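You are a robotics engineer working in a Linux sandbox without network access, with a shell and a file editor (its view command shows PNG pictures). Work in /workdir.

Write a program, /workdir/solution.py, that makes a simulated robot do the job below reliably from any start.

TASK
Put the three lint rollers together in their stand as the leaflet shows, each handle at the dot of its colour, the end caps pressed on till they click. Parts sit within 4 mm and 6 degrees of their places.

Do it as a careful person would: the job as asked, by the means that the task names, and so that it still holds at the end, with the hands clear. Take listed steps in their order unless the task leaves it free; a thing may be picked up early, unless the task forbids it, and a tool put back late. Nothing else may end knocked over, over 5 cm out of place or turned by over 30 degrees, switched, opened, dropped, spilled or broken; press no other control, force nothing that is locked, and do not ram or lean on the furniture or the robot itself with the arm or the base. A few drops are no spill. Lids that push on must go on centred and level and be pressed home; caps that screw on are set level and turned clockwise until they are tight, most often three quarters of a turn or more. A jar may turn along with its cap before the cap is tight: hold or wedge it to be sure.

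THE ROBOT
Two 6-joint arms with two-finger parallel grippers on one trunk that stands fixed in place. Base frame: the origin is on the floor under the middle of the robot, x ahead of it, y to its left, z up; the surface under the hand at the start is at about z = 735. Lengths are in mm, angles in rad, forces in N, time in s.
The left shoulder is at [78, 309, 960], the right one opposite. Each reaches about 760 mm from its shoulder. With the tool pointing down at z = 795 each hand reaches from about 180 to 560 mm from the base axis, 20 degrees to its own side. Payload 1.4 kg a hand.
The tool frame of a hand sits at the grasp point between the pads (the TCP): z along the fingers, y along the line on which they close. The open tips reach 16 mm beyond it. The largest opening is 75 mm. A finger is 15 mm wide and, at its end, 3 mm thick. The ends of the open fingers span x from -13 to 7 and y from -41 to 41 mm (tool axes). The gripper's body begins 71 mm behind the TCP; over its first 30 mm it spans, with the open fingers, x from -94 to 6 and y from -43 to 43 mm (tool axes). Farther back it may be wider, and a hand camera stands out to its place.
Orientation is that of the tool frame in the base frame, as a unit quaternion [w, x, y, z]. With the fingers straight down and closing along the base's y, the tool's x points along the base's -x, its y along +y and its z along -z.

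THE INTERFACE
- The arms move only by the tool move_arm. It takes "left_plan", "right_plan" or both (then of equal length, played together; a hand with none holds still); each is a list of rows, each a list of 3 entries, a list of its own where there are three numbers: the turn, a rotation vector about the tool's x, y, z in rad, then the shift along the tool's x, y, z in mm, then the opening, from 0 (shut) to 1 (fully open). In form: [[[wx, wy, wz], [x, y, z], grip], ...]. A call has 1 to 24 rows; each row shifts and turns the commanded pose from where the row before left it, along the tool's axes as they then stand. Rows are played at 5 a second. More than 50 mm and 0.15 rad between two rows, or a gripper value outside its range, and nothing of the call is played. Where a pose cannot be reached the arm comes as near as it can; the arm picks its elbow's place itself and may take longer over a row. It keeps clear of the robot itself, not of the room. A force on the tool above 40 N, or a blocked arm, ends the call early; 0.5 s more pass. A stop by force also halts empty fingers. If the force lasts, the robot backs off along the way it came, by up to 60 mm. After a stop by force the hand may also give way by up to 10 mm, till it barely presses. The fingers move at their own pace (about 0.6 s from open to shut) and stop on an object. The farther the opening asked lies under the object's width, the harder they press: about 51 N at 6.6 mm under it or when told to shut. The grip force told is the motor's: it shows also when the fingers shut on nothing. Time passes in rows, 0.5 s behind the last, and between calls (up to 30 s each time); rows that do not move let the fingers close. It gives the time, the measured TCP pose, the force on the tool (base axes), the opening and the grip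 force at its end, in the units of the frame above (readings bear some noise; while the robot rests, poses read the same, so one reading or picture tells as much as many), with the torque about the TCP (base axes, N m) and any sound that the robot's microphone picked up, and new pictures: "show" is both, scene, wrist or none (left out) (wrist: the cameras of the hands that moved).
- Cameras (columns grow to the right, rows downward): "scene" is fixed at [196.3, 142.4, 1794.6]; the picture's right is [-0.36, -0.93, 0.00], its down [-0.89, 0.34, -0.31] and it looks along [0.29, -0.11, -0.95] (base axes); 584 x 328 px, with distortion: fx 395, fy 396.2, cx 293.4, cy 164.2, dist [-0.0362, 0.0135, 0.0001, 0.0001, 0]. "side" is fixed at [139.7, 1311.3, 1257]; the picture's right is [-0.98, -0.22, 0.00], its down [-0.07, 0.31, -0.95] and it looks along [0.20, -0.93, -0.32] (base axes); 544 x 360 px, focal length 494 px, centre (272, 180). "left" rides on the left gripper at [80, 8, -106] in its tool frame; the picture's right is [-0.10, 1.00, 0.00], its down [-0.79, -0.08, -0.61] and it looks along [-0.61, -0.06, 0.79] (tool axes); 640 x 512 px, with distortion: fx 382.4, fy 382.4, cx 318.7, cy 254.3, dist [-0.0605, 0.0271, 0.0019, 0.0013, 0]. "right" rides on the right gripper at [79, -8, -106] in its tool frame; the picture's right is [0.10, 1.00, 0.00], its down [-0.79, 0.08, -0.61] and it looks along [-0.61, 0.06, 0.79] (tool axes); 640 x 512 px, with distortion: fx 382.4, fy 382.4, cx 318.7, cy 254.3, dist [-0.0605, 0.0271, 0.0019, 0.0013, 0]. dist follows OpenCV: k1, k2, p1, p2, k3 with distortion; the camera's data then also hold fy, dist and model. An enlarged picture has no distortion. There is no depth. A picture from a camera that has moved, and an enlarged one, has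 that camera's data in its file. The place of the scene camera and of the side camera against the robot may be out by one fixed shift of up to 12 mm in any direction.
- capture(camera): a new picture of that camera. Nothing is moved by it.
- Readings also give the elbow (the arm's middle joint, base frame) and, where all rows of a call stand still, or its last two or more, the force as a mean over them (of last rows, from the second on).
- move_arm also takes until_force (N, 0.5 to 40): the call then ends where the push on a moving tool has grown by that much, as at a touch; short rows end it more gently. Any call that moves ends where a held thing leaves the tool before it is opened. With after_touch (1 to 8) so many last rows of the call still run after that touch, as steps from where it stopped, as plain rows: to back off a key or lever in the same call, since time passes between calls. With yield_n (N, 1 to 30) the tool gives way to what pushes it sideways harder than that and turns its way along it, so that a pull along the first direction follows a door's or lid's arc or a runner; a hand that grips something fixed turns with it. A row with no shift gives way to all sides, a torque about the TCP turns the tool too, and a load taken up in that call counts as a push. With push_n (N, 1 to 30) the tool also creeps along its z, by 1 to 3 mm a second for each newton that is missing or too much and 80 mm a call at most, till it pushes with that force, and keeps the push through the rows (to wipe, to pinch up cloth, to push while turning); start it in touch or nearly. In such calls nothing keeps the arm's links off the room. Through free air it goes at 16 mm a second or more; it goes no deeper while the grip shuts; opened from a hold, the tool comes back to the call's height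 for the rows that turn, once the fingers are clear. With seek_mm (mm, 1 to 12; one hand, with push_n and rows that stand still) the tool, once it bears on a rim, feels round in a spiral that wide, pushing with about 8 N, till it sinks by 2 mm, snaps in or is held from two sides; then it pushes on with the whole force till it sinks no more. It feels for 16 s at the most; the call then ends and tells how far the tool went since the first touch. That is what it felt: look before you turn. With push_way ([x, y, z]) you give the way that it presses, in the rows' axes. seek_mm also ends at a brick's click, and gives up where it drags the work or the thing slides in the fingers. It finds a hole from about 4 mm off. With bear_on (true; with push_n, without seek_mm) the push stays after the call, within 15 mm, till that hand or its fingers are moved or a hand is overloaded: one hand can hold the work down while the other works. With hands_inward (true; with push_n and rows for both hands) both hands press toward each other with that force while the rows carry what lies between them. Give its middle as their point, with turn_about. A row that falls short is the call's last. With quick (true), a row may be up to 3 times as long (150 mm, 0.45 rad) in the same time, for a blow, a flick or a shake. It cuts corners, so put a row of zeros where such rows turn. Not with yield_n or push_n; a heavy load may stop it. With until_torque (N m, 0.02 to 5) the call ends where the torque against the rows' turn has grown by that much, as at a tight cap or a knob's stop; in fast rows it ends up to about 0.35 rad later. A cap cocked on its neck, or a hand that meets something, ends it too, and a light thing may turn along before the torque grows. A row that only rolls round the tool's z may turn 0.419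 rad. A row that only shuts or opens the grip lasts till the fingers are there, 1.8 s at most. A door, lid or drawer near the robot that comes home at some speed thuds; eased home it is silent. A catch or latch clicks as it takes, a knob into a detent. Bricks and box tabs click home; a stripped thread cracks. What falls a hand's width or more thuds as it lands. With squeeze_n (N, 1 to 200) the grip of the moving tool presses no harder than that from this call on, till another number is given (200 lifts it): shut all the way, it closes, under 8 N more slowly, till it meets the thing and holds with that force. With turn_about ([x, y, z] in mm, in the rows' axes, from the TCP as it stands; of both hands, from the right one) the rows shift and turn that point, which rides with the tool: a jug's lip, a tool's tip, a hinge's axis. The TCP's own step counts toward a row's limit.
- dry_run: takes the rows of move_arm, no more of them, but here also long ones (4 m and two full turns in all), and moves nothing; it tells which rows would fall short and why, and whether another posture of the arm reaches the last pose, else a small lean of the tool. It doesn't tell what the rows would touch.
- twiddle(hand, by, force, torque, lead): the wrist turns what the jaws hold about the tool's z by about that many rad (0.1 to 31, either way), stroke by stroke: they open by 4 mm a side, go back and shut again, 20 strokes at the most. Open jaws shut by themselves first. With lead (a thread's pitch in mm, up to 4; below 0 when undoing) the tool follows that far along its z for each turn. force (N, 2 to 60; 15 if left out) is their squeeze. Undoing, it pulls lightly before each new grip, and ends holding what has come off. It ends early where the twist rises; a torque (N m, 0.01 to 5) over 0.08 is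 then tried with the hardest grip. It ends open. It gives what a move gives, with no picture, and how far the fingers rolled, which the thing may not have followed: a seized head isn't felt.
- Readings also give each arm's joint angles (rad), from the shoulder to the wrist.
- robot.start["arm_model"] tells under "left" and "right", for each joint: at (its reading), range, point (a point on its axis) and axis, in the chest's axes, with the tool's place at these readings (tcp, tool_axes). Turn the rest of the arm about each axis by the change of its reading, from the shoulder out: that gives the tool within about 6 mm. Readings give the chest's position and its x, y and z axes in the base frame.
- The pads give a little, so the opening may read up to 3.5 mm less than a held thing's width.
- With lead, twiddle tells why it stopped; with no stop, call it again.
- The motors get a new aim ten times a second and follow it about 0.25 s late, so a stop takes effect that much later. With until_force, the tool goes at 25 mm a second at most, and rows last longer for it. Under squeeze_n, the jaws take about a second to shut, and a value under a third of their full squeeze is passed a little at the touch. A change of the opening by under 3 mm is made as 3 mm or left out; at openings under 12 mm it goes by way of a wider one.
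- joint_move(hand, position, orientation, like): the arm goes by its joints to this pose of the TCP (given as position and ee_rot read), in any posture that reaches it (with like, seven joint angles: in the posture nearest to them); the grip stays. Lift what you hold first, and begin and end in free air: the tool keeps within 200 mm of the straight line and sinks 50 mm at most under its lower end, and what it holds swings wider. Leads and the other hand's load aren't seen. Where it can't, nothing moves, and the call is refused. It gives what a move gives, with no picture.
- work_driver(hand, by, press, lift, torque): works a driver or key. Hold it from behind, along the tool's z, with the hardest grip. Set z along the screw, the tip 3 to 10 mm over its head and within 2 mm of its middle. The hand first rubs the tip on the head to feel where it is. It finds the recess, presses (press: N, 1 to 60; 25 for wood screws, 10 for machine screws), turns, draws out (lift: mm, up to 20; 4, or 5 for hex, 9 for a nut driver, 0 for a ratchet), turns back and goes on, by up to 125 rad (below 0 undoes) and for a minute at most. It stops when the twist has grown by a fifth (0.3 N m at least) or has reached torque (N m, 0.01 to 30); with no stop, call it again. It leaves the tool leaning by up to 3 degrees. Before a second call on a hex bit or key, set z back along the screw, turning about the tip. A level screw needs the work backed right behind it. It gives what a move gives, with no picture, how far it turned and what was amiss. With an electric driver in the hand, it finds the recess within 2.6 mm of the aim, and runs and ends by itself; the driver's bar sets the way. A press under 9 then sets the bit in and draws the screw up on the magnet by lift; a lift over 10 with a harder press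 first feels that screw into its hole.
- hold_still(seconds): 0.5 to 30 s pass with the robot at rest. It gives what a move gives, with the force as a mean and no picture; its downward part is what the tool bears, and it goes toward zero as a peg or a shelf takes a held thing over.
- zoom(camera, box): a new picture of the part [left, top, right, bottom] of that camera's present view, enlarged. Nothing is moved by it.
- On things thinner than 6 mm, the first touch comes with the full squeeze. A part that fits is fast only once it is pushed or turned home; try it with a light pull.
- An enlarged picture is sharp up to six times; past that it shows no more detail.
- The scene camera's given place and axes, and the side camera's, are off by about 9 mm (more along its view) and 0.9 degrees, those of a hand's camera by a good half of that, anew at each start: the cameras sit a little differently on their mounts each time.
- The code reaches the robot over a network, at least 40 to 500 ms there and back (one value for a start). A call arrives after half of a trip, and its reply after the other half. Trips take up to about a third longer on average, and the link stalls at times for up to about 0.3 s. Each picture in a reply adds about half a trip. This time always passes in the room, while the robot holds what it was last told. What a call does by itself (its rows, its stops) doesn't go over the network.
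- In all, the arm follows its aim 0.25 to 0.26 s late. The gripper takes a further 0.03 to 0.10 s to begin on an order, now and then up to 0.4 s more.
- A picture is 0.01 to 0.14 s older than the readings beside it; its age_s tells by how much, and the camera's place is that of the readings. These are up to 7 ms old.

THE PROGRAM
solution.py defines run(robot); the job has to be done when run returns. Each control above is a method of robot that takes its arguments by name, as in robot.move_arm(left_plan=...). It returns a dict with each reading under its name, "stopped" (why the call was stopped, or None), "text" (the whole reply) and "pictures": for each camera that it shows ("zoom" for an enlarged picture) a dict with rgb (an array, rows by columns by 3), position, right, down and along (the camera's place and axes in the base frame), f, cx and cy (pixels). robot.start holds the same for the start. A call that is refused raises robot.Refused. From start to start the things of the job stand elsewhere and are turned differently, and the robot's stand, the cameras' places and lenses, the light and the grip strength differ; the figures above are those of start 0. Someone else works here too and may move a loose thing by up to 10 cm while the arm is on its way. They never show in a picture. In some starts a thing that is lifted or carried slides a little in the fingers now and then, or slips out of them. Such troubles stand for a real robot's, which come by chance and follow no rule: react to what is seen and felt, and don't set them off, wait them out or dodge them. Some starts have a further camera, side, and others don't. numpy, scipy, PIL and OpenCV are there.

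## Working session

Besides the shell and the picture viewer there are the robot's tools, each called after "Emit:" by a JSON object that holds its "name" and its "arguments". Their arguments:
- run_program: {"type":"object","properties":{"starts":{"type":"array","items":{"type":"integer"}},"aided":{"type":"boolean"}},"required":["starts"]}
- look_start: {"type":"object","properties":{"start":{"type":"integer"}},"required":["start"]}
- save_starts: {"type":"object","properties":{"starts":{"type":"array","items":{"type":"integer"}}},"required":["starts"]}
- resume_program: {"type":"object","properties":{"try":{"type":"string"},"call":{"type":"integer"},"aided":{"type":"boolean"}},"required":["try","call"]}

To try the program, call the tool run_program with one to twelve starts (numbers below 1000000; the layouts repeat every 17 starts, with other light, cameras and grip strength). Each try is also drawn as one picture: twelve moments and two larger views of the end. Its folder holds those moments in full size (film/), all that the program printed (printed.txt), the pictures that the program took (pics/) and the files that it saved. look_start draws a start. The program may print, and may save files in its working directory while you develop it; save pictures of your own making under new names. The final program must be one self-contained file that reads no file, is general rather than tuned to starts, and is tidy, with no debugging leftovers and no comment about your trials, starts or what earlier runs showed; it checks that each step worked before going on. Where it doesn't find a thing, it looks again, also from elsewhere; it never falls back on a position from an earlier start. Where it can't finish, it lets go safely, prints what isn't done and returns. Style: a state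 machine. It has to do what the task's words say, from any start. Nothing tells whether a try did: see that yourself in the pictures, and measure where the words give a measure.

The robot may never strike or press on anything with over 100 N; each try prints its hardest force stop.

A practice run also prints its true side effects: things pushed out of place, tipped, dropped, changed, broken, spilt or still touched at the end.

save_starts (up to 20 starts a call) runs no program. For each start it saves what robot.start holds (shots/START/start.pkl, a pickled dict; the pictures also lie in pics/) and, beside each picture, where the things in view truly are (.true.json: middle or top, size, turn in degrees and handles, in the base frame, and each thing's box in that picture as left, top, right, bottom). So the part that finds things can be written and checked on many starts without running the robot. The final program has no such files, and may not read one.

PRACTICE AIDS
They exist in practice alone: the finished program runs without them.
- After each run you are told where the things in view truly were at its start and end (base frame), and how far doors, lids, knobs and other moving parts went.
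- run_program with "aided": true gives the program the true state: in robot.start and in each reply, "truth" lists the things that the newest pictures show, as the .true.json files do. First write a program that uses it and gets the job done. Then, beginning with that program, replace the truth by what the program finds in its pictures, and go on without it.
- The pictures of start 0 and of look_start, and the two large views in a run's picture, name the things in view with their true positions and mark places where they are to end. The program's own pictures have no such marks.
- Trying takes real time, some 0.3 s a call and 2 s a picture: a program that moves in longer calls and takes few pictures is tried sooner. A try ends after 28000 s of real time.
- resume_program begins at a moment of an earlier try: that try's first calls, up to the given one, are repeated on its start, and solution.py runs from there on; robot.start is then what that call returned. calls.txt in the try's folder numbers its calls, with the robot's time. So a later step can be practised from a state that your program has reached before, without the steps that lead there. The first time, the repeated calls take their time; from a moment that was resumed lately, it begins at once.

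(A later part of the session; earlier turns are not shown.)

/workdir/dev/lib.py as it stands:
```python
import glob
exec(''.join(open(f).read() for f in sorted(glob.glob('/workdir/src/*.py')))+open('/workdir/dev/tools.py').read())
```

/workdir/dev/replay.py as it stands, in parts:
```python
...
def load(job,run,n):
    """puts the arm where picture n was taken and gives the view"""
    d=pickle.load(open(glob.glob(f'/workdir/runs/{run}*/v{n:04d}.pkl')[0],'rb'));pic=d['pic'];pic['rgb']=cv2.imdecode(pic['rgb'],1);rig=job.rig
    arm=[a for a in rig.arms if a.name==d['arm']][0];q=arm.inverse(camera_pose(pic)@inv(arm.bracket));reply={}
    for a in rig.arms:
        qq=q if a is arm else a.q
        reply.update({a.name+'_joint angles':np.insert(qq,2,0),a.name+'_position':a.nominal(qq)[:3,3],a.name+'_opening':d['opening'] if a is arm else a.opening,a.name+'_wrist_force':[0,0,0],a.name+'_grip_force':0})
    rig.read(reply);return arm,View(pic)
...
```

```bash
cd /workdir; sed -n 261,490p src/g_job.py; cat dev/log.py
```

```text
    def stand_handle(self):
        """Sees, also from above, how the handle hangs, and corrects that till it would stand by itself."""
        rig, arm, part = self.rig, self.arm, self.part
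        self.look()
        for _ in range(3):
            rig.filter.loosen(part.at, part.about(arm.pose @ shift(*PIVOT), 0.3, (0.3, 1.5, 0.3)))
            rig.see(rig.overview(apply(part.pose, part.shape.points)), rig.scene, part)
            watch(rig, part.middle, 3)
            rest = resting(part.shape, turn_onto(part.pose[:3, 2], UP) @ part.pose[:3, :3], part.middle[:2])
            tools = [shift(z=height) @ rest @ inv(part.T) for height in (10, -2)]
            if min(arm.margin(arm.solve(tool)) for tool in tools) < 0.03:
                rest = resting(part.shape, part.pose[:3, :3], part.middle[:2])
            if angle_between(part.pose[:3, 2], rest[:3, 2]) < 1.5 * DEG:
                break
            rig.slide(arm, tools[0], step=8, rest=1)
        self.plan = self.plan._replace(rest=rest)
        return self.release

    def lift(self):
        """Lifts the part a little, and puts it down again if it has slid far in the fingers."""
        rest, hold = self.part.pose, self.part.T
        self.rig.slide(self.arm, shift(z=35) @ self.arm.pose, step=15)
        self.look()
        if np.linalg.norm((self.part.T - hold)[:3, 3]) > 15 and self.part.upright:
            self.plan = self.plan._replace(rest=rest)
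        return self.bring if self.plan.rest is None else self.set_down

    # ---- states: putting

    def set_down(self):
        """Carries the part to its place on the table, where it can be taken anew."""
        self.rig.travel(self.arm, self.arm.reach(shift(z=30) @ self.plan.rest @ inv(self.part.T)))
        self.part.failures += 0.5
        if self.part.kind == "handle" and self.plan.rest[2, 2] > 0.9:
            return self.stand_handle
        self.look()
        return self.release

    def release(self):
        """Lowers the part onto the table, lets go, and sees how it has come to rest."""
        rig, arm, part, rest = self.rig, self.arm, self.part, self.plan.rest
        self.check_hold()
        rig.slide(arm, shift(z=-1.5) @ rest @ inv(part.T), step=5)
        watch(rig, part.middle, 3)
        self.let_go()
        axis = UP * np.round(rest[2, 2]) if abs(rest[2, 2]) > 0.5 else rest[:3, 2] * (1, 1, abs(rest[2, 2]) < 0.12)
        part.T = resting(part.shape, turn_onto(part.pose[:3, 2], axis) @ part.pose[:3, :3], part.middle[:2])
        rig.filter.forget(part.at, part.on_table(2 + 25 * angle_between(rest[:3, 2], axis), 3))
        if rig.look(arm, [part])[part] is False:
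            part.lost = True
            raise Trouble(f"the {part.kind} is not where it was put")
        return self.choose

    def put_back(self):
        """Gets rid of a part that cannot be fitted as it is held."""
        planner, grasps = self.planner(), [Plan(np.inf, self.arm, self.arm.pose, None)]
        plans = (plan for tilt in (*self.kind.tilts, 180) for plan in planner.carries(grasps, tilt) if plan.merit > -np.inf)
        self.plan = next(plans, NO_PLAN)
        if self.plan.rest is None:
            raise Trouble(f"there is no place to put the {self.part.kind} down")
        return self.set_down

    def tool_for(self, height):
        """The tool's pose that holds the part upright at this height over its support's foot."""
        return turned(self.part, self.place(height), self.turn * DEG) @ inv(self.part.T)

    def bring(self):
        """Carries the part to above its support, and sees that the stand is still there."""
        rig, arm, kind = self.rig, self.arm, self.kind
        merit, self.turn = self.planner().put_on(arm, inv(self.part.T))
        if merit == -np.inf:
            raise Trouble(f"the {self.part.kind} cannot be brought to its place as it is held")
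        stops = [self.tool_for(kind.mouth + 32)]
        if self.part.kind == "handle":
            tool = self.tool_for(kind.mouth + 55)
            back = max(0, 3.2 * np.arccos(-tool[2, 2]) / DEG - 45) * unit(tool[:3, 0] * (1, 1, 0))
            stops[:0] = [T for T in (shift(*share * back) @ tool for share in (1, 0.7, 0.4)) if rig.suits(arm, T, 20)][:1]
        for tool in stops:
            rig.travel(arm, arm.reach(tool))
            seen = self.look(self.built())
            if seen.count(False) > seen.count(True):
                self.stand.lost = True
                raise Trouble("the stand is not where it was")
        return self.insert

    def insert(self):
        """Lines the part up and feeds it on. Where it meets a rim instead, that tells its height, and it is tried again."""
        rig, arm, part, kind = self.rig, self.arm, self.part, self.kind
        roller = self.rollers[self.socket]
        for aside in ((0, 0), (0, 0), (1.8, 0), (-1.8, 0), (0, 1.5), (0, -1.5), (3.5, 0), (-3.5, 0)):
            aside = shift(*aside @ unit(arm.pose[:3, :2].T * (1, 1, 0)))
            rig.slide(arm, self.tool_for(kind.mouth + 17))
            self.look(self.built())
            foot, drift = part.T[:3, 3], arm.levers(part.T[:3, 3])[:, 1]
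            rig.slide(arm, shift(*(9 * drift / drift[2])) @ aside @ self.tool_for(kind.mouth - 1), step=4)
            self.look(self.built())
            target = (aside @ self.place(kind.mouth - kind.bevel))[:3, 3]
            within = 0.5 + 0.1 * kind.bevel
            settled = rig.settle(arm, foot, target, (within, within, 1), along_shoulder=True)
            if settled:
                watch(rig, part.pose[:3, 3], 6)
                rig.nudge(arm, np.eye(6)[1] * (kind.mouth - 11 - self.height()) / drift[2])
                watch(rig, part.pose[:3, 3], 6)
            if not roller and 1.5 < kind.mouth - self.height() < 6:
                rig.push_down(arm, foot, 10)
                watch(rig, part.pose[:3, 3], 6)
            if self.height() < kind.mouth - 4 - kind.bevel / 2 and np.linalg.norm((part.pose - self.place(0))[:2, 3]) < 8:
                return self.press if part.kind == "cap" else self.seat
            if roller and self.height() < kind.mouth + 6 and settled:
                self.look(other for other in self.built() if other not in roller)
                touching = shift(z=kind.mouth - self.height()) @ part.pose
                rig.filter.observe(roller[0], part, inv(roller[0].pose) @ touching, np.diag([0, 0, 5, 0, 0, 0]))
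                watch(rig, part.pose[:3, 3], 6)
                self.mount(roller[0])
            if not settled:
                rig.travel(arm, arm.reach(self.tool_for(kind.mouth + 20)))
        raise Trouble(f"the {part.kind} does not go on")

    def press(self):
        """Presses the cap down, harder each time, till it clicks."""
        rig, arm = self.rig, self.arm
        for force in (10, 15, 19, 23, 26, 29, 32, 34):
            rig.sounds.clear()
            rig.push_down(arm, self.part.T[:3, 3], force)
            say('   push', force, rig.sounds)
            watch(rig, self.part.pose[:3, 3], 6)
            if rig.sounds[-1:] == ["snap"]:
                self.clicked = True
                return self.seat
            if not self.holding() or abs(self.height() - self.kind.seat - 2) > 7:
                break
        raise Trouble("the cap does not click")

    def seat(self):
        """Lowers the part home and lets go."""
        rig, arm, part = self.rig, self.arm, self.part
        if part.kind != "cap":
            home = self.place(self.kind.seat - 5)
            home[:2, 3] = apply(self.stand.pose, (SOCKET_XS[self.socket], SOCKET_Y, 0))[:2]
            rig.slide(arm, turned(part, home, self.turn * DEG) @ inv(part.T), step=6)
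        watch(rig, part.pose[:3, 3] + 40 * UP, 6)
        self.let_go()
        return self.check

    # ---- states: checking

    def sits(self, part):
        """Whether the hand's camera sees the part at its height on the present roller, or at least nothing against that."""
        rig, arm, verdicts = self.rig, self.arm, []
        self.mount(part, spread((0.5, 0.5, 5), 1))
        for distance, turn in ((300, 0), (260, 20), (260, -20)):
            if rig.vantage(arm, self.stand.middle + 70 * UP, distance, turn):
                verdicts.append(rig.look(arm, [other for other in self.built() if other is not part] + [part])[part])
                if verdicts[-1]:
                    say('   sits', part.T[2, 3] - KINDS[part.kind].seat)
                    return abs(part.T[2, 3] - KINDS[part.kind].seat) < 4
        return False not in verdicts

    def check(self):
        """Makes sure that the part has come to rest in its place."""
        rig, part, roller = self.rig, self.part, self.rollers[self.socket]
        if roller:
            self.mount(roller[0])
        sits = self.sits(part)
        if sits and (part.kind != "cap" or (self.clicked and rig.sounds[-1:] != ["pop"])):
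            self.mount(part)
            roller.append(part)
            return self.choose
        rig.filter.attach(part, rig.world)
        part.lost, part.failures = not sits, part.failures + 1
        return self.choose if sits else self.survey

    def inspect(self):
        """Looks once more at the top part of each roller, and takes up the work again where one is amiss."""
        for self.socket, roller in enumerate(self.rollers):
            if roller and not self.sits(roller[-1]):
                part = roller.pop()
                self.rig.filter.attach(part, self.rig.world)
                part.lost, part.failures = True, part.failures + 1
                return self.survey
        return self.finish

    def recover(self):
        """Gets the hand clear after a step that failed."""
        rig, arm, part = self.rig, self.arm, self.part
        if part is None:
            return self.survey
        part.failures += 1
        self.attempts += 1
        over = arm.held and self.socket is not None and np.linalg.norm((part.pose - self.place(0))[:2, 3]) < 25
        if self.holding():
            rig.back_off(arm, UP * (max(0, self.kind.mouth + 25 - self.height()) if over else 25))
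            return self.survey
        if arm.held:
            rig.filter.attach(part, rig.world)
            arm.held, part.lost = None, True
        elif arm.opening < self.kind.opening - 2 and arm.pose[2, 3] < TABLE + 200:
            rig.set_opening(arm, self.kind.opening)
        rig.back_off(arm, -50 * arm.pose[:3, 2])
        return self.check if over else self.survey

    def give_up(self):
        """Puts down what is held, as well as it can."""
        with contextlib.suppress(Trouble, self.rig.robot.Refused):
            if self.holding() and self.put_back() == self.set_down:
                state = self.set_down
                while self.arm.held:
                    state = state()
        return self.finish

    def finish(self):
        """Takes the hands clear and tells what is left to do."""
        for arm in self.rig.arms:
            with contextlib.suppress(Trouble, self.rig.robot.Refused):
                self.rig.park(arm)
        missing = [f"{kind} of roller {k + 1}" for k, roller in enumerate(self.rollers) for kind in STEPS[len(roller):]]
        print("Not done: " + ", ".join(missing) if missing else "All three rollers are together in their stand.")


def run(robot):
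    job = Job(robot)
    job.run(job.survey)
# ---- development only
import pickle,time,os,sys,traceback
np.set_printoptions(precision=2,suppress=True,linewidth=220)
LOG=open('dev.txt','w');SHOTS=[];CUR={}
def say(*a):
    print(*[f'{x:.2f}' if isinstance(x,(float,np.floating)) else x for x in a],file=LOG,flush=True)
def tw(d): return np.r_[d[:3],d[3:]/DEG]
class Spy:
    def __init__(s,robot): s.r=robot;s.start=robot.start;s.Refused=robot.Refused;s.n=0;s.t=0;s.truth=robot.start.get('truth');s.last=robot.start
    def __getattr__(s,name):
        def call(**k):
            out=getattr(s.r,name)(**k);s.n+=1
            if 'truth' in out: s.truth=out['truth']
            if 'time' in out and 'left_position' in out: s.t=out['time'];s.last=out
            extra=[l for l in out['text'].split('\n') if not l.startswith(('stops so far','left_','right_','time','chest','left j','right j','truth'))] if name not in('capture','zoom') else []
            if out.get('stopped') or extra: say(f'   #{s.n} {name}',out.get('stopped'),'|',' '.join(extra)[:300])
            if out.get('pictures'): CUR['pic']=list(out['pictures'].values())[0]
            return out
        return call
_capture=Rig.capture
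def capture(self,arm,*a,**k):
    v=_capture(self,arm,*a,**k);name=arm.name;v.n=self.robot.n;v.marks=[];v.pic=CUR['pic'];v.arm=name;v.opening=arm.opening;v.mount=arm.camera.T.copy();flush();SHOTS.append(v);return v
Rig.capture=capture
def flush():
    while SHOTS:
        v=SHOTS.pop();im=v.rgb.copy()
        for name,T,X,good in v.marks:
            for p in v.pixels(apply(T,X)): cv2.circle(im,(int(p[0]*8),int(p[1]*8)),7,(0,255,0) if good else (255,0,255),-1,cv2.LINE_AA,3)
        cv2.imwrite(f'v{v.n:04d}.jpg',im[...,::-1],[1,85])
        pickle.dump(dict(pic={**v.pic,'rgb':cv2.imencode('.png',v.rgb)[1]},marks=v.marks,arm=v.arm,opening=v.opening,mount=v.mount),open(f'v{v.n:04d}.pkl','wb'))
_Fit=Fit.__init__
def fit_init(self,*a,**k):
    _Fit(self,*a,**k);CUR.setdefault('fits',[]).append(self)
Fit.__init__=fit_init
def name_of(r,p): return p.kind+str([q for q in r.parts if q.kind==p.kind].index(p))
def report(view,name,good):
    fits=CUR.get('fits',[])
    if not fits: return
    f=max(fits,key=lambda f:f.share)
    if hasattr(view,'marks'): view.marks.append((name,f.T,f.edges(f.T)[0],good))
    say(f'     v{getattr(view,"n",0)} {name} {good}',' '.join(f'[{f.count} {f.share:.2f} u{f.support:.2f} s{f.surprise:.0f}]' for f in fits),np.round(tw(untwist(inv(f.guess)@f.T)),1))
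_see=Rig.see
def see(self,view,camera,part,*a,**k):
    CUR['fits']=[];good=_see(self,view,camera,part,*a,**k)
    if good is not None or CUR['fits'][0].expected>=30: report(view,name_of(self,part),good)
    return good
Rig.see=see
_sf=Rig.see_fingers
def see_fingers(self,view,arm):
    CUR['fits']=[];good=_sf(self,view,arm);report(view,'fingers',good);return good
Rig.see_fingers=see_fingers
def side(r,P,z=5,cam='side'):
    c=r.robot.start['pictures'].get(cam)
    if c is None: return
    d=np.array(P)-c['position'];H,W=c['rgb'].shape[:2]
    u=c['cx']+c['f']*(d@c['right'])/(d@c['along']);v=c['cy']+c['f']*(d@c['down'])/(d@c['along'])
    u=np.clip(u,W/z/2,W-W/z/2-.01);v=np.clip(v,H/z/2,H-H/z/2-.01)
    p=r.robot.zoom(camera=cam,box=[float(b) for b in(u-W/z/2,v-H/z/2,u+W/z/2,v+H/z/2)])['pictures']['zoom']
    cv2.imwrite(f's{r.robot.n:04d}.jpg',p['rgb'][...,::-1])

def watch(r,P,z=4):
    state(r,JOB.arm,'  watch')
    if os.path.exists('/workdir/tmp/zoom'): side(r,P,z)
def state(r,a,tag):
    extra=''
    if a.held:
        h=a.held;extra=f'| in hand {np.round(apply(h.T,(0,0,KINDS[h.kind].height)),1)} a{np.degrees(np.arctan2(-h.T[0,2],-h.T[2,2])):.0f} tilt {np.degrees(np.arccos(min(1,h.pose[2,2]))):.1f}'
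        if JOB.socket is not None and np.linalg.norm(JOB.place(0)[:2,3]-h.pose[:2,3])<30:
            z=JOB.height();extra+=f' off {np.round((h.pose-JOB.place(min(z,KINDS[h.kind].mouth)))[:2,3],1)} h{z:.1f}'
    if a.held and a.held.kind=='handle' and r.robot.truth:
        t=min((t for t in (r.robot.truth['things'] if isinstance(r.robot.truth,dict) else r.robot.truth) if 'centre' in t),key=lambda t:np.linalg.norm(t['centre']-a.held.middle));extra+=f' true {np.round(t["centre"]-a.held.middle,1)}'
    say(f'#{r.robot.n} t{r.robot.t}',tag,a.name[0],np.round(a.pose[:3,3]),'p%.0f'%np.degrees(np.arccos(-a.pose[2,2])),'o',a.opening,'g',r.robot.last[a.name+'_grip_force'],'F',a.force,extra)
def traced(name):
    f=getattr(Job,name)
    def g(self):
        state(self.rig,self.arm,name.upper()+(' '+name_of(self.rig,self.part) if self.part else ''))
        if name in SNAP: snap(self,name)
        try: return f(self)
        except Trouble as t: say('!!!! TROUBLE',t);raise
    g.__name__=name;setattr(Job,name,g)
for _n in 'survey bring choose calibrate fetch raise_handle stand_handle release lift set_down put_back insert seat check recover finish search press give_up inspect'.split():
    if hasattr(Job,_n): traced(_n)
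_plan=Planner.plan
def plan(self):
    t=time.process_time();p=_plan(self);say('   plan',name_of(self.rig,self.part),np.round(self.part.middle),p.merit,p.arm and p.arm.name,'' if p.grasp is None else 'pitch %.0f yaw %.0f'%(np.degrees(np.arctan2(-p.grasp[2,0],-p.grasp[2,2])),np.degrees(heading(p.grasp[:3,1]))-90),'' if p.rest is None else np.round(p.rest[:3,3]),'cpu',time.process_time()-t);return p
Planner.plan=plan
_settle=Rig.settle
def settle(self,arm,point,target,*a,**k):
    n=self.robot.n;e=apply(arm.pose,point)-target;ok=_settle(self,arm,point,target,*a,**k);say('   settle',ok,(self.robot.n-n),np.round(e,1),'->',np.round(apply(arm.pose,point)-target,1));return ok
Rig.settle=settle
_find=Rig.find
def find(self,view,camera,part):
    CUR['fits']=[];_find(self,view,camera,part);say('   find',name_of(self,part),not part.lost,np.round(part.middle),np.sort([round(f.share,2) for f in CUR['fits']])[::-1][:5])
Rig.find=find
_clutter=Rig.note_clutter
def note_clutter(self,view):
    _clutter(self,view);n=self.robot.n;cv2.imwrite(f'over{n:04d}.png',view.rgb[...,::-1]);pickle.dump(dict(f=view.f[0],cx=view.centre[0],cy=view.centre[1],T=camera_pose(self.robot.start['pictures']['scene']),T2=self.scene.pose),open(f'over{n:04d}.pkl','wb'))
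    im=view.rgb.copy();C=inv(self.scene.pose)
    for p in view.pixels(apply(C,self.clutter)): cv2.circle(im,(int(p[0]),int(p[1])),3,(255,0,255),-1)
    for part in self.parts:
        if not part.lost:
            for p in view.pixels(apply(C@part.pose,part.shape.edges(inv(C@part.pose)[:3,3])[0])): cv2.circle(im,(int(p[0]),int(p[1])),2,(0,255,0),-1)
    cv2.imwrite(f'map{n:04d}.jpg',cv2.resize(im[...,::-1],None,fx=.6,fy=.6,interpolation=cv2.INTER_AREA))
Rig.note_clutter=note_clutter
SNAP=('choose','bring','insert','seat','recover','press','check','survey')
class Pk(pickle.Pickler):
    def persistent_id(s,o):
        if isinstance(o,Spy): return 'spy'
        if isinstance(o,Shape): return 'S'+[k for k in SHAPES if SHAPES[k] is o][0]
        if isinstance(o,type) and globals().get(o.__name__) is o: return 'C'+o.__name__
class Un(pickle.Unpickler):
    def persistent_load(s,i): return s.spy if i=='spy' else SHAPES[i[1:]] if i[0]=='S' else globals()[i[1:]]
    def find_class(s,m,n): return globals()[n] if n in('Plan','Job','Rig','Filter','Frame','Arm','Part','View') else super().find_class(m,n)
def snap(job,name):
    try:
        with open(f'job{job.rig.robot.n:04d}_{name}.pkl','wb') as f: Pk(f).dump(job)
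    except Exception as e: say('snap failed',repr(e)[:200])
def restore(robot):
    """resume: /workdir/tmp/resume names a job pickle"""
    path=open('/workdir/tmp/resume').read().strip();spy=Spy(robot);base=os.path.basename(path)
    spy.n=int(base[3:7]);spy.t=robot.start.get('time',0);spy.start=pickle.load(open(os.path.dirname(path)+'/first.pkl','rb'));spy.last=spy.start
    pickle.dump(spy.start,open('first.pkl','wb'))
    u=Un(open(path,'rb'));u.spy=spy;job=u.load()
    for a in job.rig.arms:
        if not hasattr(a,'bracket'): a.bracket=inv(a.nominal(np.delete(spy.start[a.name+'_joint angles'],2)))@camera_pose(spy.start['pictures'][a.name])
    job.rig.sounds=getattr(job.rig,'sounds',[])
    return job,base[8:-4]
def run(robot):
    global JOB
    t0=time.time()
    try:
        if robot.start.get('time',1)>0:
            JOB,first=restore(robot)
            if 'experiment' in globals(): experiment(JOB)
            else: JOB.run(getattr(JOB,first))
        else:
            pickle.dump(robot.start,open('first.pkl','wb'));JOB=Job(Spy(robot));JOB.run(JOB.survey)
    except Exception: say(traceback.format_exc())
    flush();say('END real',time.time()-t0)
def side_check(job):
    """lateral offset (along the side picture's right) between the held part's foot and the support's top, by the side camera"""
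    r=job.rig;part=job.part;c=r.robot.start['pictures'].get('side')
    if c is None: return
    side(r,part.pose[:3,3],6);v=View(CUR['pic']);cam=Frame(camera_pose(c));res=[]
    roller=job.rollers[job.socket];sup=roller[-1] if roller else None
    if sup is None: return
    f0=Fit(v,r.visible(v,cam,sup),inv(cam.pose)@sup.pose,sup.about(pose(p=sup.middle),15,1));C=sup.pose@inv(f0.T);cam=Frame(C)
    for p,z in((part,0),(roller[0],170) if part.kind!='refill' else (roller[1],79)):
        f=Fit(v,r.visible(v,cam,p),inv(C)@p.pose,p.about(pose(p=apply(p.pose,(0,0,z))),2.5,1));res.append((apply(f.T,(0,0,z))-apply(f.guess,(0,0,z)),f.count,f.share))
    say('   SIDE err(right,down)',(res[0][0]-res[1][0])[:2],[(x[1],round(x[2],2)) for x in res],f0.share)
_nudge=Rig.nudge
def nudge(self,arm,move,*a,**k):
    q=arm.q.copy();r=_nudge(self,arm,move,*a,**k)
    if os.path.exists('/workdir/tmp/nudges'): say('     nudge',np.round(move/DEG,2),'got',np.round((arm.q-q)/DEG,2),'up',np.round(arm.leads[0]/DEG,2),'dn',np.round(arm.leads[1]/DEG,2))
    return r
Rig.nudge=nudge
```

Emit:
{"name": "save_starts", "arguments": {"starts": [45,46,47,48,49,50,51,52,53,54,55,56,57,58,59,60,61,62,63,64]}}

```text
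shots/45: start.pkl, pics/000_scene.true.json, pics/000_right.true.json, pics/000_left.true.json, pics/000_side.true.json
shots/46: start.pkl, pics/000_scene.true.json, pics/000_right.true.json, pics/000_left.true.json, pics/000_side.true.json
shots/47: start.pkl, pics/000_scene.true.json, pics/000_right.true.json, pics/000_left.true.json, pics/000_side.true.json
shots/48: start.pkl, pics/000_scene.true.json, pics/000_right.true.json, pics/000_left.true.json, pics/000_side.true.json
shots/49: start.pkl, pics/000_scene.true.json, pics/000_right.true.json, pics/000_left.true.json, pics/000_side.true.json
shots/50: start.pkl, pics/000_scene.true.json, pics/000_right.true.json, pics/000_left.true.json, pics/000_side.true.json
shots/51: start.pkl, pics/000_scene.true.json, pics/000_right.true.json, pics/000_left.true.json, pics/000_side.true.json
shots/52: start.pkl, pics/000_scene.true.json, pics/000_right.true.json, pics/000_left.true.json, pics/000_side.true.json
shots/53: start.pkl, pics/000_scene.true.json, pics/000_right.true.json, pics/000_left.true.json, pics/000_side.true.json
shots/54: start.pkl, pics/000_scene.true.json, pics/000_right.true.json, pics/000_left.true.json, pics/000_side.true.json
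shots/55: start.pkl, pics/000_scene.true.json, pics/000_right.true.json, pics/000_left.true.json, pics/000_side.true.json
shots/56: start.pkl, pics/000_scene.true.json, pics/000_right.true.json, pics/000_left.true.json, pics/000_side.true.json
shots/57: start.pkl, pics/000_scene.true.json, pics/000_right.true.json, pics/000_left.true.json, pics/000_side.true.json
shots/58: start.pkl, pics/000_scene.true.json, pics/000_right.true.json, pics/000_left.true.json, pics/000_side.true.json
shots/59: start.pkl, pics/000_scene.true.json, pics/000_right.true.json, pics/000_left.true.json, pics/000_side.true.json
shots/60: start.pkl, pics/000_scene.true.json, pics/000_right.true.json, pics/000_left.true.json, pics/000_side.true.json
shots/61: start.pkl, pics/000_scene.true.json, pics/000_right.true.json, pics/000_left.true.json, pics/000_side.true.json
shots/62: start.pkl, pics/000_scene.true.json, pics/000_right.true.json, pics/000_left.true.json, pics/000_side.true.json
shots/63: start.pkl, pics/000_scene.true.json, pics/000_right.true.json, pics/000_left.true.json, pics/000_side.true.json
shots/64: start.pkl, pics/000_scene.true.json, pics/000_right.true.json, pics/000_left.true.json, pics/000_side.true.json
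```

```bash
cd /workdir; ls shots | sort -n | tr '\n' ' '; cat > tmp/t8.py <<'E'
import pickle,numpy as np,glob,os
np.set_printoptions(precision=2,suppress=True,linewidth=200)
seen={}
for f in glob.glob('shots/*/start.pkl'): seen[int(f.split('/')[1])]=f
for f in glob.glob('runs/0[34]*/first.pkl'): seen.setdefault(int(f.split('start')[1].split('/')[0].split('_')[0]),f)
for s in sorted(seen):
    st=pickle.load(open(seen[s],'rb'));c=st['pictures']['scene']
    print(s,s%17,np.round(c['position']),np.array(c['along']),np.array(c['right']),round(c['f']),c['rgb'].shape[:2],'side' in st['pictures'],np.round(st['left_position']),np.round(st['right_position']),st['chest position'])
E
python3 tmp/t8.py
```

```text
0 1 2 3 4 5 6 7 8 9 10 11 12 13 14 15 16 45 46 47 48 49 50 51 52 53 54 55 56 57 58 59 60 61 62 63 64 0 0 [ 196.  142. 1795.] [ 0.29 -0.11 -0.95] [-0.36 -0.93  0.  ] 395 (328, 584) True [ 276.  442. 1011.] [ 339. -204.  969.] [0.1, 0.0, 960.3]
1 1 [ 112.  166. 1784.] [ 0.19  0.   -0.98] [ 0. -1.  0.] 353 (328, 584) True [ 249.  476. 1003.] [ 311. -121. 1000.] [-0.3, 0.2, 960.2]
2 2 [ 155.  167. 1718.] [ 0.31 -0.11 -0.94] [-0.33 -0.95  0.  ] 422 (328, 584) True [ 278.  435. 1000.] [ 333. -212.  968.] [-0.1, -0.0, 960.0]
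3 3 [ 436.  130. 1795.] [-0.04  0.01 -1.  ] [-0.    1.    0.01] 422 (328, 584) True [ 294.  158. 1020.] [ 261.  -77. 1002.] [0.1, -0.0, 960.2]
4 4 [ 455.  157. 1720.] [-0.05  0.02 -1.  ] [0.42 0.91 0.  ] 422 (328, 584) True [ 298.  152. 1011.] [ 314. -115.  970.] [-0.1, 0.1, 960.0]
5 5 [ 533.  398. 2045.] [-0.19 -0.18 -0.97] [-0.69  0.73  0.  ] 422 (328, 584) True [ 278.  188. 1023.] [268. -60. 968.] [-0.2, 0.0, 960.0]
6 6 [ 549.  300. 2085.] [-0.21 -0.06 -0.97] [-0.26  0.96  0.  ] 422 (328, 584) True [298. 312. 967.] [273.  30. 968.] [-0.2, -0.1, 960.0]
7 7 [  38.   59. 2087.] [ 0.31  0.06 -0.95] [ 0.18 -0.98  0.  ] 422 (328, 584) True [309. 124. 968.] [ 316. -112.  991.] [0.1, -0.1, 960.0]
8 8 [ 648.   62. 1715.] [-0.34  0.03 -0.94] [0.09 1.   0.  ] 422 (328, 584) True [294. 147. 970.] [ 305. -134.  969.] [-0.2, -0.1, 960.0]
9 9 [ 574.  169. 1712.] [-0.27 -0.04 -0.96] [-0.14  0.99  0.  ] 422 (328, 584) True [ 287.  170. 1019.] [ 309. -126.  968.] [-0.0, 0.1, 960.2]
10 10 [ 644.   20. 2073.] [-0.21  0.08 -0.97] [0.37 0.93 0.  ] 422 (328, 584) True [342. 195. 968.] [ 262.  -82. 1000.] [0.0, 0.0, 960.0]
11 11 [ 547. -138. 2065.] [-0.18  0.19 -0.97] [0.73 0.69 0.  ] 422 (328, 584) True [ 292.  161. 1018.] [ 314. -116.  991.] [0.2, -0.0, 960.1]
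12 12 [ 501.  260. 2063.] [-0.2  -0.06 -0.98] [-0.3   0.95  0.  ] 422 (328, 584) True [342. 196. 968.] [ 321. -101.  969.] [0.1, -0.0, 960.3]
13 13 [ 103.  401. 2093.] [ 0.2  -0.2  -0.96] [-0.71 -0.7   0.  ] 422 (328, 584) True [342. 195. 971.] [271. -34. 969.] [-0.2, -0.0, 960.1]
14 14 [ 514.  345. 1675.] [-0.16 -0.3  -0.94] [-0.88  0.47  0.  ] 341 (328, 584) True [ 261.   89. 1004.] [ 338. -202.  968.] [0.2, 0.0, 959.9]
15 15 [ 522.  332. 1698.] [-0.14 -0.26 -0.96] [-0.89  0.46  0.  ] 295 (328, 584) True [ 249.  110. 1027.] [ 308. -122.  970.] [-0.0, -0.0, 960.0]
16 16 [ 305. -154. 1677.] [-0.06  0.28 -0.96] [0.98 0.19 0.  ] 375 (328, 584) True [356. 250. 969.] [268. -56. 969.] [0.0, 0.1, 959.9]
19 2 [ 251.  123. 1742.] [ 0.2  -0.06 -0.98] [-0.31 -0.95  0.  ] 400 (328, 584) True [277. 437. 966.] [ 340. -243.  968.] [0.0, -0.1, 960.1]
20 3 [ 628.  280. 1760.] [-0.16 -0.16 -0.97] [-0.71  0.7   0.  ] 352 (328, 584) True [ 300.  153. 1010.] [270. -53. 968.] [0.2, 0.1, 960.2]
21 4 [ 445.  376. 2058.] [-0.01 -0.16 -0.99] [-1.    0.06  0.  ] 422 (328, 584) True [325. 230. 969.] [266. -70. 969.] [-0.1, -0.1, 960.1]
22 5 [ 386.  479. 2052.] [-0.06 -0.23 -0.97] [-0.97  0.25  0.  ] 422 (328, 584) True [322. 233. 990.] [272. -11. 969.] [0.0, -0.1, 960.0]
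23 6 [ 121.  358. 1745.] [ 0.23 -0.11 -0.97] [-0.42 -0.91  0.  ] 422 (328, 584) True [ 286.  272. 1008.] [274.  -2. 968.] [0.1, -0.2, 960.0]
24 7 [ 567.  351. 1774.] [-0.   -0.28 -0.96] [-1.  0.  0.] 272 (328, 584) True [300. 147. 968.] [259. -88. 997.] [0.1, -0.1, 959.9]
25 8 [ 669. -194. 2040.] [-0.2   0.22 -0.95] [0.74 0.67 0.  ] 422 (328, 584) True [296. 150. 971.] [ 314. -128.  973.] [0.1, -0.1, 959.8]
26 9 [ 602.    3. 2051.] [-0.17  0.13 -0.98] [0.61 0.79 0.  ] 422 (328, 584) True [301. 142. 969.] [264. -68. 968.] [-0.1, -0.2, 960.0]
27 10 [ 499.  302. 1754.] [-0.18 -0.17 -0.97] [-0.67  0.74  0.  ] 273 (328, 584) True [ 288.  168. 1022.] [ 256.  -95. 1014.] [0.1, 0.1, 960.0]
28 11 [ 299.  137. 1779.] [ 0.03 -0.06 -1.  ] [-0.92 -0.4   0.  ] 314 (328, 584) True [342. 196. 969.] [ 258.  -89. 1013.] [0.1, -0.1, 960.2]
29 12 [ 498.  235. 1706.] [-0.27 -0.08 -0.96] [-0.3   0.95  0.  ] 382 (328, 584) True [337. 204. 967.] [268. -46. 969.] [0.2, -0.1, 960.2]
30 13 [ 440.   67. 1753.] [-0.08  0.03 -1.  ] [0.35 0.94 0.  ] 342 (328, 584) True [ 280.  182. 1006.] [322. -98. 969.] [-0.2, 0.1, 959.9]
31 14 [ 139.   23. 1728.] [ 0.19  0.   -0.98] [ 0.01 -1.    0.  ] 376 (328, 584) True [304. 133. 968.] [ 290. -164. 1008.] [0.1, -0.0, 960.1]
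32 15 [ 534.  270. 1706.] [-0.18 -0.22 -0.96] [-0.77  0.64  0.  ] 289 (328, 584) True [ 259.   85. 1008.] [ 344. -190.  970.] [0.1, -0.1, 960.1]
33 16 [ 222. -309. 1995.] [ 0.01  0.34 -0.94] [ 1.   -0.04  0.  ] 422 (328, 584) True [335. 209. 968.] [271. -25. 970.] [-0.1, -0.2, 959.9]
35 1 [ 574.  118. 1748.] [-0.31  0.04 -0.95] [0.11 0.99 0.  ] 374 (328, 584) True [ 293.  160. 1023.] [ 319. -106.  970.] [-0.2, -0.1, 960.0]
36 2 [  95.  265. 2055.] [ 0.3  -0.16 -0.94] [-0.47 -0.88  0.  ] 422 (328, 584) True [279. 435. 966.] [ 301. -143.  968.] [-0.1, 0.0, 959.9]
39 5 [ 294.  543. 2040.] [-0.   -0.27 -0.96] [-1.    0.01  0.  ] 422 (328, 584) True [316. 238. 968.] [273. -34. 968.] [0.0, -0.2, 960.0]
41 7 [ 673.  363. 1747.] [-0.13 -0.27 -0.95] [-0.9   0.44  0.  ] 342 (328, 584) True [302. 150. 968.] [323. -96. 969.] [-0.1, 0.0, 960.1]
45 11 [-274. 1119. 2066.] [ 0.35 -0.6  -0.72] [-0.86 -0.5   0.  ] 422 (328, 584) True [299. 148. 968.] [ 256.  -93. 1005.] [-0.1, -0.2, 959.8]
46 12 [ 548.  367. 2043.] [-0.22 -0.16 -0.96] [-0.58  0.81  0.  ] 422 (328, 584) True [332. 217. 968.] [ 316. -108.  969.] [-0.0, 0.2, 960.0]
47 13 [ 531.  161. 1749.] [-0.23  0.02 -0.97] [0.08 1.   0.  ] 383 (328, 584) True [ 274.  189. 1004.] [324. -91. 969.] [0.0, 0.0, 960.1]
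48 14 [ 360.  443. 2041.] [ 0.   -0.27 -0.96] [-1.   -0.02  0.  ] 422 (328, 584) True [316. 104. 969.] [ 297. -151.  968.] [-0.2, 0.0, 959.9]
49 15 [ 561.   83. 1704.] [-0.27  0.04 -0.96] [0.13 0.99 0.  ] 367 (328, 584) True [ 265.   77. 1010.] [ 292. -161. 1011.] [-0.0, -0.0, 960.1]
50 16 [ 421. -121. 2044.] [-0.1   0.2  -0.97] [0.89 0.45 0.  ] 422 (328, 584) True [307. 248. 969.] [272. -35. 969.] [-0.0, -0.1, 960.0]
51 0 [ 140.  325. 1760.] [ 0.3  -0.34 -0.89] [-0.74 -0.67  0.  ] 371 (328, 584) True [275. 443. 989.] [ 286. -174. 1016.] [0.0, -0.0, 959.9]
52 1 [ 398.  281. 2142.] [-0.04 -0.1  -0.99] [-0.91  0.41  0.  ] 422 (328, 584) True [300. 149. 969.] [268. -64. 970.] [-0.1, 0.1, 960.2]
53 2 [ 574.  219. 1720.] [-0.12 -0.2  -0.97] [-0.85  0.52  0.  ] 300 (328, 584) True [ 258.   91. 1003.] [ 300. -146.  968.] [-0.1, 0.0, 960.0]
54 3 [ 607.  -56. 1735.] [-0.2   0.16 -0.97] [0.62 0.78 0.  ] 322 (328, 584) True [342. 204. 968.] [ 318. -107.  968.] [0.0, -0.0, 960.1]
55 4 [ 576.  335. 2050.] [-0.14 -0.13 -0.98] [-0.7   0.72  0.  ] 422 (328, 584) True [340. 207. 969.] [268. -63. 969.] [0.1, -0.1, 960.1]
56 5 [ 150.  366. 1718.] [ 0.17 -0.22 -0.96] [-0.8  -0.61  0.  ] 307 (328, 584) True [ 289.  270. 1004.] [270. -36. 969.] [-0.1, -0.0, 960.2]
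57 6 [ 500.  170. 1735.] [-0.21  0.1  -0.97] [0.41 0.91 0.  ] 392 (328, 584) True [281. 277. 967.] [273.  -4. 969.] [0.1, 0.0, 960.0]
58 7 [  94.   72. 2105.] [ 0.26  0.04 -0.96] [ 0.16 -0.99  0.  ] 422 (328, 584) True [298. 150. 968.] [ 309. -129.  968.] [-0.0, 0.1, 960.1]
59 8 [ 662.  154. 1707.] [-0.3  -0.09 -0.95] [-0.28  0.96  0.  ] 414 (328, 584) True [295. 144. 972.] [ 297. -155.  969.] [-0.1, -0.1, 960.1]
60 9 [ 584.   14. 1690.] [-0.24  0.18 -0.96] [0.59 0.8  0.  ] 422 (328, 584) True [291. 162. 999.] [318. -99. 968.] [0.0, 0.2, 960.0]
61 10 [ 193.  167. 1765.] [ 0.21 -0.07 -0.97] [-0.33 -0.95  0.  ] 422 (328, 584) True [331. 206. 968.] [323. -99. 968.] [-0.2, -0.0, 960.0]
62 11 [ 287.  178. 1778.] [ 0.07 -0.09 -0.99] [-0.79 -0.61  0.  ] 334 (328, 584) True [346. 190. 969.] [ 304. -137.  968.] [0.1, 0.1, 960.0]
63 12 [ 280.  338. 2075.] [ 0.01 -0.11 -0.99] [-1.   -0.05  0.  ] 422 (328, 584) True [334. 209. 967.] [267. -69. 968.] [-0.0, 0.1, 960.1]
64 13 [ 194.  306. 1763.] [ 0.17 -0.19 -0.97] [-0.74 -0.67  0.  ] 315 (328, 584) True [344. 192. 969.] [270. -53. 969.] [0.0, -0.0, 960.1]
```

Emit:
{"name": "save_starts", "arguments": {"starts": [65,66,67,68,69,70,71,72,73,74,75,76,77,78,79,80,81,82,83,84]}}

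```text
shots/65: start.pkl, pics/000_scene.true.json, pics/000_right.true.json, pics/000_left.true.json, pics/000_side.true.json
shots/66: start.pkl, pics/000_scene.true.json, pics/000_right.true.json, pics/000_left.true.json, pics/000_side.true.json
shots/67: start.pkl, pics/000_scene.true.json, pics/000_right.true.json, pics/000_left.true.json, pics/000_side.true.json
shots/68: start.pkl, pics/000_scene.true.json, pics/000_right.true.json, pics/000_left.true.json, pics/000_side.true.json
shots/69: start.pkl, pics/000_scene.true.json, pics/000_right.true.json, pics/000_left.true.json, pics/000_side.true.json
shots/70: start.pkl, pics/000_scene.true.json, pics/000_right.true.json, pics/000_left.true.json, pics/000_side.true.json
shots/71: start.pkl, pics/000_scene.true.json, pics/000_right.true.json, pics/000_left.true.json, pics/000_side.true.json
shots/72: start.pkl, pics/000_scene.true.json, pics/000_right.true.json, pics/000_left.true.json, pics/000_side.true.json
shots/73: start.pkl, pics/000_scene.true.json, pics/000_right.true.json, pics/000_left.true.json, pics/000_side.true.json
shots/74: start.pkl, pics/000_scene.true.json, pics/000_right.true.json, pics/000_left.true.json, pics/000_side.true.json
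shots/75: start.pkl, pics/000_scene.true.json, pics/000_right.true.json, pics/000_left.true.json, pics/000_side.true.json
shots/76: start.pkl, pics/000_scene.true.json, pics/000_right.true.json, pics/000_left.true.json, pics/000_side.true.json
shots/77: start.pkl, pics/000_scene.true.json, pics/000_right.true.json, pics/000_left.true.json, pics/000_side.true.json
shots/78: start.pkl, pics/000_scene.true.json, pics/000_right.true.json, pics/000_left.true.json, pics/000_side.true.json
shots/79: start.pkl, pics/000_scene.true.json, pics/000_right.true.json, pics/000_left.true.json, pics/000_side.true.json
shots/80: start.pkl, pics/000_scene.true.json, pics/000_right.true.json, pics/000_left.true.json, pics/000_side.true.json
shots/81: start.pkl, pics/000_scene.true.json, pics/000_right.true.json, pics/000_left.true.json, pics/000_side.true.json
shots/82: start.pkl, pics/000_scene.true.json, pics/000_right.true.json, pics/000_left.true.json, pics/000_side.true.json
shots/83: start.pkl, pics/000_scene.true.json, pics/000_right.true.json, pics/000_left.true.json, pics/000_side.true.json
shots/84: start.pkl, pics/000_scene.true.json, pics/000_right.true.json, pics/000_left.true.json, pics/000_side.true.json
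```

Emit:
{"name": "save_starts", "arguments": {"starts": [85,86,87,88,89,90,91,92,93,94,95,96,97,98,99,100,101,102,103,104]}}

```text
shots/85: start.pkl, pics/000_scene.true.json, pics/000_right.true.json, pics/000_left.true.json, pics/000_side.true.json
shots/86: start.pkl, pics/000_scene.true.json, pics/000_right.true.json, pics/000_left.true.json, pics/000_side.true.json
shots/87: start.pkl, pics/000_scene.true.json, pics/000_right.true.json, pics/000_left.true.json, pics/000_side.true.json
shots/88: start.pkl, pics/000_scene.true.json, pics/000_right.true.json, pics/000_left.true.json, pics/000_side.true.json
shots/89: start.pkl, pics/000_scene.true.json, pics/000_right.true.json, pics/000_left.true.json, pics/000_side.true.json
shots/90: start.pkl, pics/000_scene.true.json, pics/000_right.true.json, pics/000_left.true.json, pics/000_side.true.json
shots/91: start.pkl, pics/000_scene.true.json, pics/000_right.true.json, pics/000_left.true.json, pics/000_side.true.json
shots/92: start.pkl, pics/000_scene.true.json, pics/000_right.true.json, pics/000_left.true.json, pics/000_side.true.json
shots/93: start.pkl, pics/000_scene.true.json, pics/000_right.true.json, pics/000_left.true.json, pics/000_side.true.json
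shots/94: start.pkl, pics/000_scene.true.json, pics/000_right.true.json, pics/000_left.true.json, pics/000_side.true.json
shots/95: start.pkl, pics/000_scene.true.json, pics/000_right.true.json, pics/000_left.true.json, pics/000_side.true.json
shots/96: start.pkl, pics/000_scene.true.json, pics/000_right.true.json, pics/000_left.true.json, pics/000_side.true.json
shots/97: start.pkl, pics/000_scene.true.json, pics/000_right.true.json, pics/000_left.true.json, pics/000_side.true.json
shots/98: start.pkl, pics/000_scene.true.json, pics/000_right.true.json, pics/000_left.true.json, pics/000_side.true.json
shots/99: start.pkl, pics/000_scene.true.json, pics/000_right.true.json, pics/000_left.true.json, pics/000_side.true.json
shots/100: start.pkl, pics/000_scene.true.json, pics/000_right.true.json, pics/000_left.true.json, pics/000_side.true.json
shots/101: start.pkl, pics/000_scene.true.json, pics/000_right.true.json, pics/000_left.true.json, pics/000_side.true.json
shots/102: start.pkl, pics/000_scene.true.json, pics/000_right.true.json, pics/000_left.true.json, pics/000_side.true.json
shots/103: start.pkl, pics/000_scene.true.json, pics/000_right.true.json, pics/000_left.true.json, pics/000_side.true.json
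shots/104: start.pkl, pics/000_scene.true.json, pics/000_right.true.json, pics/000_left.true.json, pics/000_side.true.json
```

Emit:
{"name": "save_starts", "arguments": {"starts": [105,106,107,108,109,110,111,112,113,114,115,116,117,118,119,120,121,122,123,124]}}

```text
shots/105: start.pkl, pics/000_scene.true.json, pics/000_right.true.json, pics/000_left.true.json, pics/000_side.true.json
shots/106: start.pkl, pics/000_scene.true.json, pics/000_right.true.json, pics/000_left.true.json, pics/000_side.true.json
shots/107: start.pkl, pics/000_scene.true.json, pics/000_right.true.json, pics/000_left.true.json, pics/000_side.true.json
shots/108: start.pkl, pics/000_scene.true.json, pics/000_right.true.json, pics/000_left.true.json, pics/000_side.true.json
shots/109: start.pkl, pics/000_scene.true.json, pics/000_right.true.json, pics/000_left.true.json, pics/000_side.true.json
shots/110: start.pkl, pics/000_scene.true.json, pics/000_right.true.json, pics/000_left.true.json, pics/000_side.true.json
shots/111: start.pkl, pics/000_scene.true.json, pics/000_right.true.json, pics/000_left.true.json, pics/000_side.true.json
shots/112: start.pkl, pics/000_scene.true.json, pics/000_right.true.json, pics/000_left.true.json, pics/000_side.true.json
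shots/113: start.pkl, pics/000_scene.true.json, pics/000_right.true.json, pics/000_left.true.json, pics/000_side.true.json
shots/114: start.pkl, pics/000_scene.true.json, pics/000_right.true.json, pics/000_left.true.json, pics/000_side.true.json
shots/115: start.pkl, pics/000_scene.true.json, pics/000_right.true.json, pics/000_left.true.json, pics/000_side.true.json
shots/116: start.pkl, pics/000_scene.true.json, pics/000_right.true.json, pics/000_left.true.json, pics/000_side.true.json
shots/117: start.pkl, pics/000_scene.true.json, pics/000_right.true.json, pics/000_left.true.json, pics/000_side.true.json
shots/118: start.pkl, pics/000_scene.true.json, pics/000_right.true.json, pics/000_left.true.json, pics/000_side.true.json
shots/119: start.pkl, pics/000_scene.true.json, pics/000_right.true.json, pics/000_left.true.json, pics/000_side.true.json
shots/120: start.pkl, pics/000_scene.true.json, pics/000_right.true.json, pics/000_left.true.json, pics/000_side.true.json
shots/121: start.pkl, pics/000_scene.true.json, pics/000_right.true.json, pics/000_left.true.json, pics/000_side.true.json
shots/122: start.pkl, pics/000_scene.true.json, pics/000_right.true.json, pics/000_left.true.json, pics/000_side.true.json
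shots/123: start.pkl, pics/000_scene.true.json, pics/000_right.true.json, pics/000_left.true.json, pics/000_side.true.json
shots/124: start.pkl, pics/000_scene.true.json, pics/000_right.true.json, pics/000_left.true.json, pics/000_side.true.json
```

```bash
cd /workdir; cat > tmp/t8.py <<'E'
import pickle,numpy as np,glob,os,json
np.set_printoptions(precision=2,suppress=True,linewidth=200)
for s in sorted(int(f.split('/')[1]) for f in glob.glob('shots/*/start.pkl')):
    st=pickle.load(open(f'shots/{s}/start.pkl','rb'));c=st['pictures']['scene']
    t=json.load(open(f'shots/{s}/pics/000_scene.true.json'))
    t=t['things'] if isinstance(t,dict) else t
    p=c['position']
    if c['along'][2]>-0.92 or p[1]>480 or p[0]<50 or c['f']<280 or 'side' not in st['pictures']: print(s,s%17,np.round(c['position']),np.array(c['along']),round(c['f']),len(t),'side' in st['pictures'])
E
python3 tmp/t8.py; head -c 1500 shots/45/pics/000_scene.true.json; cat dev/plans.py dev/off.py
```

```text
7 7 [  38.   59. 2087.] [ 0.31  0.06 -0.95] 422 16 True
45 11 [-274. 1119. 2066.] [ 0.35 -0.6  -0.72] 422 16 True
51 0 [ 140.  325. 1760.] [ 0.3  -0.34 -0.89] 371 16 True
67 16 [  33.   22. 1706.] [ 0.27  0.17 -0.95] 409 16 True
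68 0 [ 294.   31. 1800.] [ 0.1   0.07 -0.99] 270 16 True
79 11 [ 312.  526. 2055.] [-0.05 -0.29 -0.95] 422 16 True
84 16 [  44.   54. 1714.] [ 0.22  0.07 -0.97] 422 16 True
87 2 [ 127.  192. 1707.] [ 0.36 -0.18 -0.92] 422 16 True
90 5 [  23.  775. 1449.] [ 0.29 -0.62 -0.73] 343 16 True
98 13 [ -45.  206. 2062.] [ 0.32 -0.02 -0.95] 422 16 True
99 14 [ 481.  978. 1671.] [-0.12 -0.71 -0.69] 422 16 True
102 0 [ -80.  152. 2073.] [ 0.41 -0.01 -0.91] 422 16 True
104 2 [ 104.  218. 1695.] [ 0.38 -0.21 -0.9 ] 422 16 True
109 7 [ 484.  202. 1803.] [ 0.01 -0.17 -0.98] 259 16 True
117 15 [ -67.  214. 2028.] [ 0.4  -0.09 -0.91] 422 16 True
118 16 [  25.  -22. 1694.] [ 0.31  0.16 -0.93] 422 16 True
120 1 [  50.  342. 1756.] [ 0.28 -0.27 -0.92] 334 16 True
{"time_s": 0.0, "things": [{"name": "roller stand", "centre": [394.0, 169.0, 758.0], "size": [220.0, 84.0, 46.0], "yaw": -86.0, "tilt": 0, "foot_top_z": [735.0, 781.0], "box": [248, 157, 292, 207]}, {"name": "red roller handle", "centre": [333.0, 407.0, 744.0], "size": [36.0, 18.0, 170.0], "yaw": -94.0, "tilt": 90, "foot_top_z": [735.0, 753.0], "box": [233, 221, 271, 245]}, {"name": "roller spool", "centre": [218.0, 223.0, 774.0], "size": [38.0, 38.0, 79.0], "yaw": -178.0, "tilt": 0, "foot_top_z": [735.0, 814.0], "box": [298, 196, 307, 215]}, {"name": "sticky refill", "centre": [226.0, 146.0, 772.0], "size": [38.0, 38.0, 75.0], "yaw": -144.0, "tilt": 0, "foot_top_z": [735.0, 810.0], "box": [305, 181, 315, 200]}, {"name": "yellow roller handle", "centre": [360.0, 469.0, 744.0], "size": [36.0, 18.0, 170.0], "yaw": -93.0, "tilt": 90, "foot_top_z": [735.0, 753.0], "box": [217, 231, 256, 255]}, {"name": "roller spool", "centre": [260.0, -133.0, 774.0], "size": [38.0, 38.0, 79.0], "yaw": 177.0, "tilt": 0, "foot_top_z": [735.0, 814.0]}, {"name":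 "sticky refill", "centre": [470.0, -145.0, 772.0], "size": [38.0, 38.0, 75.0], "yaw": 63.0, "tilt": 0, "foot_top_z": [735.0, 810.0], "box": [288, 119, 296, 125]}, {"name": "blue roller handle", "centre": [360.0, 347.0, 744.0], "size": [36.0, 18.0, 170.0], "yaw": -89.0, "tilt": 90, "foot_top_z": [735.0, 753.0], "box": [236, 208, 274, 229]}, {"name": "roller spool", "centre": [306.0, 193.0, 774.0], "size": [38.0, 38.0, 79.0], "yaw": 14.0, "til# offline: plan every part of every layout from the true poses, in order
exec(open('/workdir/dev/off.py').read())
def true_job(s):
    class R: Refused=KeyError
    r=R();r.start=pickle.load(open(f'/workdir/shots/{s}/start.pkl','rb'));job=Job(r);rig=job.rig;seen={}
    for f in glob.glob(f'/workdir/shots/{s}/pics/*.true.json'):
        for t in json.load(open(f))['things']: seen[(t['name'],tuple(t['centre']))]=t
    other=[]
    for t in seen.values():
        k,T=true_pose(t)
        if 'lint roller leaflet' in t['name']: k,T='leaflet',pose(rot((t['yaw']+90)*DEG*UP),[*t['centre'][:2],735])
        if k is None:
            if 'leaflet' not in t['name']: other.append(box(*[np.linspace(c-e/2,c+e/2,4) for c,e in zip(t['centre'],np.minimum(t['size'],60))]))
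            continue
        p=[p for p in rig.parts if p.kind==k and p.lost][0];p.T=T;p.lost=False
        if k!='leaflet': rig.sightings+=[p.middle,p.pose[:3,3]]
    rig.clutter=np.vstack(other+[np.zeros((0,3))]);return job
def chain(job,part,limit=5):
    txt=''
    for n in range(limit):
        pl=job.planner();p=pl.plan()
        if p.arm is None: return txt+'NONE'+str(part.middle[:2].astype(int)),False
        txt+=f'{p.arm.name[0]}{p.merit:.0f}/p{np.degrees(np.arctan2(-p.grasp[2,0],-p.grasp[2,2])):.0f}'
        if p.rest is None and part.upright: return txt,True
        if p.rest is None:
            _,h,q=pl.raising(p.arm,p.grasp,part.pose,.1);T=p.arm.at_joints(q[-1])@h;part.T=resting(part.shape,T[:3,:3],T[:2,3]);txt+='^%.0f'%pitch_of(inv(h))
        else:
            rest=p.rest;axis=UP*np.round(rest[2,2]) if abs(rest[2,2])>0.5 else rest[:3,2]*(1,1,abs(rest[2,2])<0.12)
            txt+='>' if abs(rest[2,2]-part.pose[2,2])<.1 else f'/t{np.degrees(np.arccos(min(1,rest[2,2]))):.0f}>'
            part.T=resting(part.shape,turn_onto(rest[:3,2],axis)@rest[:3,:3],apply(rest,part.shape.centre)[:2])
    return txt+'LOOP',False
def layout(s,drop=None,rng=None):
    job=true_job(s);rig=job.rig;out=[];t=time.time()
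    for step,kind in enumerate(STEPS):
        parts=sorted([p for p in job.loose(kind) if not p.lost],key=lambda p:np.linalg.norm(p.middle-job.stand.middle))
        for k,part in enumerate(parts):
            if len(job.rollers[k])!=step: continue
            job.part,job.socket=part,k
            if drop is None: out.append(chain(job,part)[0])
            elif kind==drop and k==s%3:
                home=part.middle[:2]
                for n in range(4):
                    tilt,roll,_=RESTS[kind][0 if kind=='handle' else 1 if n%4 or kind!='cap' else 2]
                    while True:
                        spot=home+rng.random()*(job.stand.middle[:2]-home)+rng.normal(0,70,2)
                        part.T=resting(part.shape,rot(rng.uniform(0,6.3)*UP)@rot([0,tilt*DEG,0])@rot(roll*DEG*UP),spot)
                        if part.shape.gap(rig.obstacles(part),part.T)>1 and spot[0]>170: break
                    out.append(chain(job,part)[0]+' |')
            part.T=job.place(KINDS[kind].seat);job.rollers[k].append(part)
    print(s,f'{time.time()-t:.0f}s',' '.join(out),flush=True)
if __name__=='__main__':
    drop=sys.argv[1] if sys.argv[1] in STEPS else None
    for s in map(int,sys.argv[1+bool(drop):]): layout(s,drop,np.random.default_rng(s))
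exec(open('/workdir/dev/lib.py').read())
def say(*a): print(*a)
def watch(*a): pass
class Un(pickle.Unpickler):
    def persistent_load(s,i): return None if i=='spy' else SHAPES[i[1:]] if i[0]=='S' else globals()[i[1:]]
    def find_class(s,m,n): return globals()[n] if n in('Plan','Job','Rig','Filter','Frame','Arm','Part','View') else super().find_class(m,n)
def job_of(pattern): return Un(open(sorted(glob.glob('/workdir/runs/'+pattern))[-1],'rb')).load()
```

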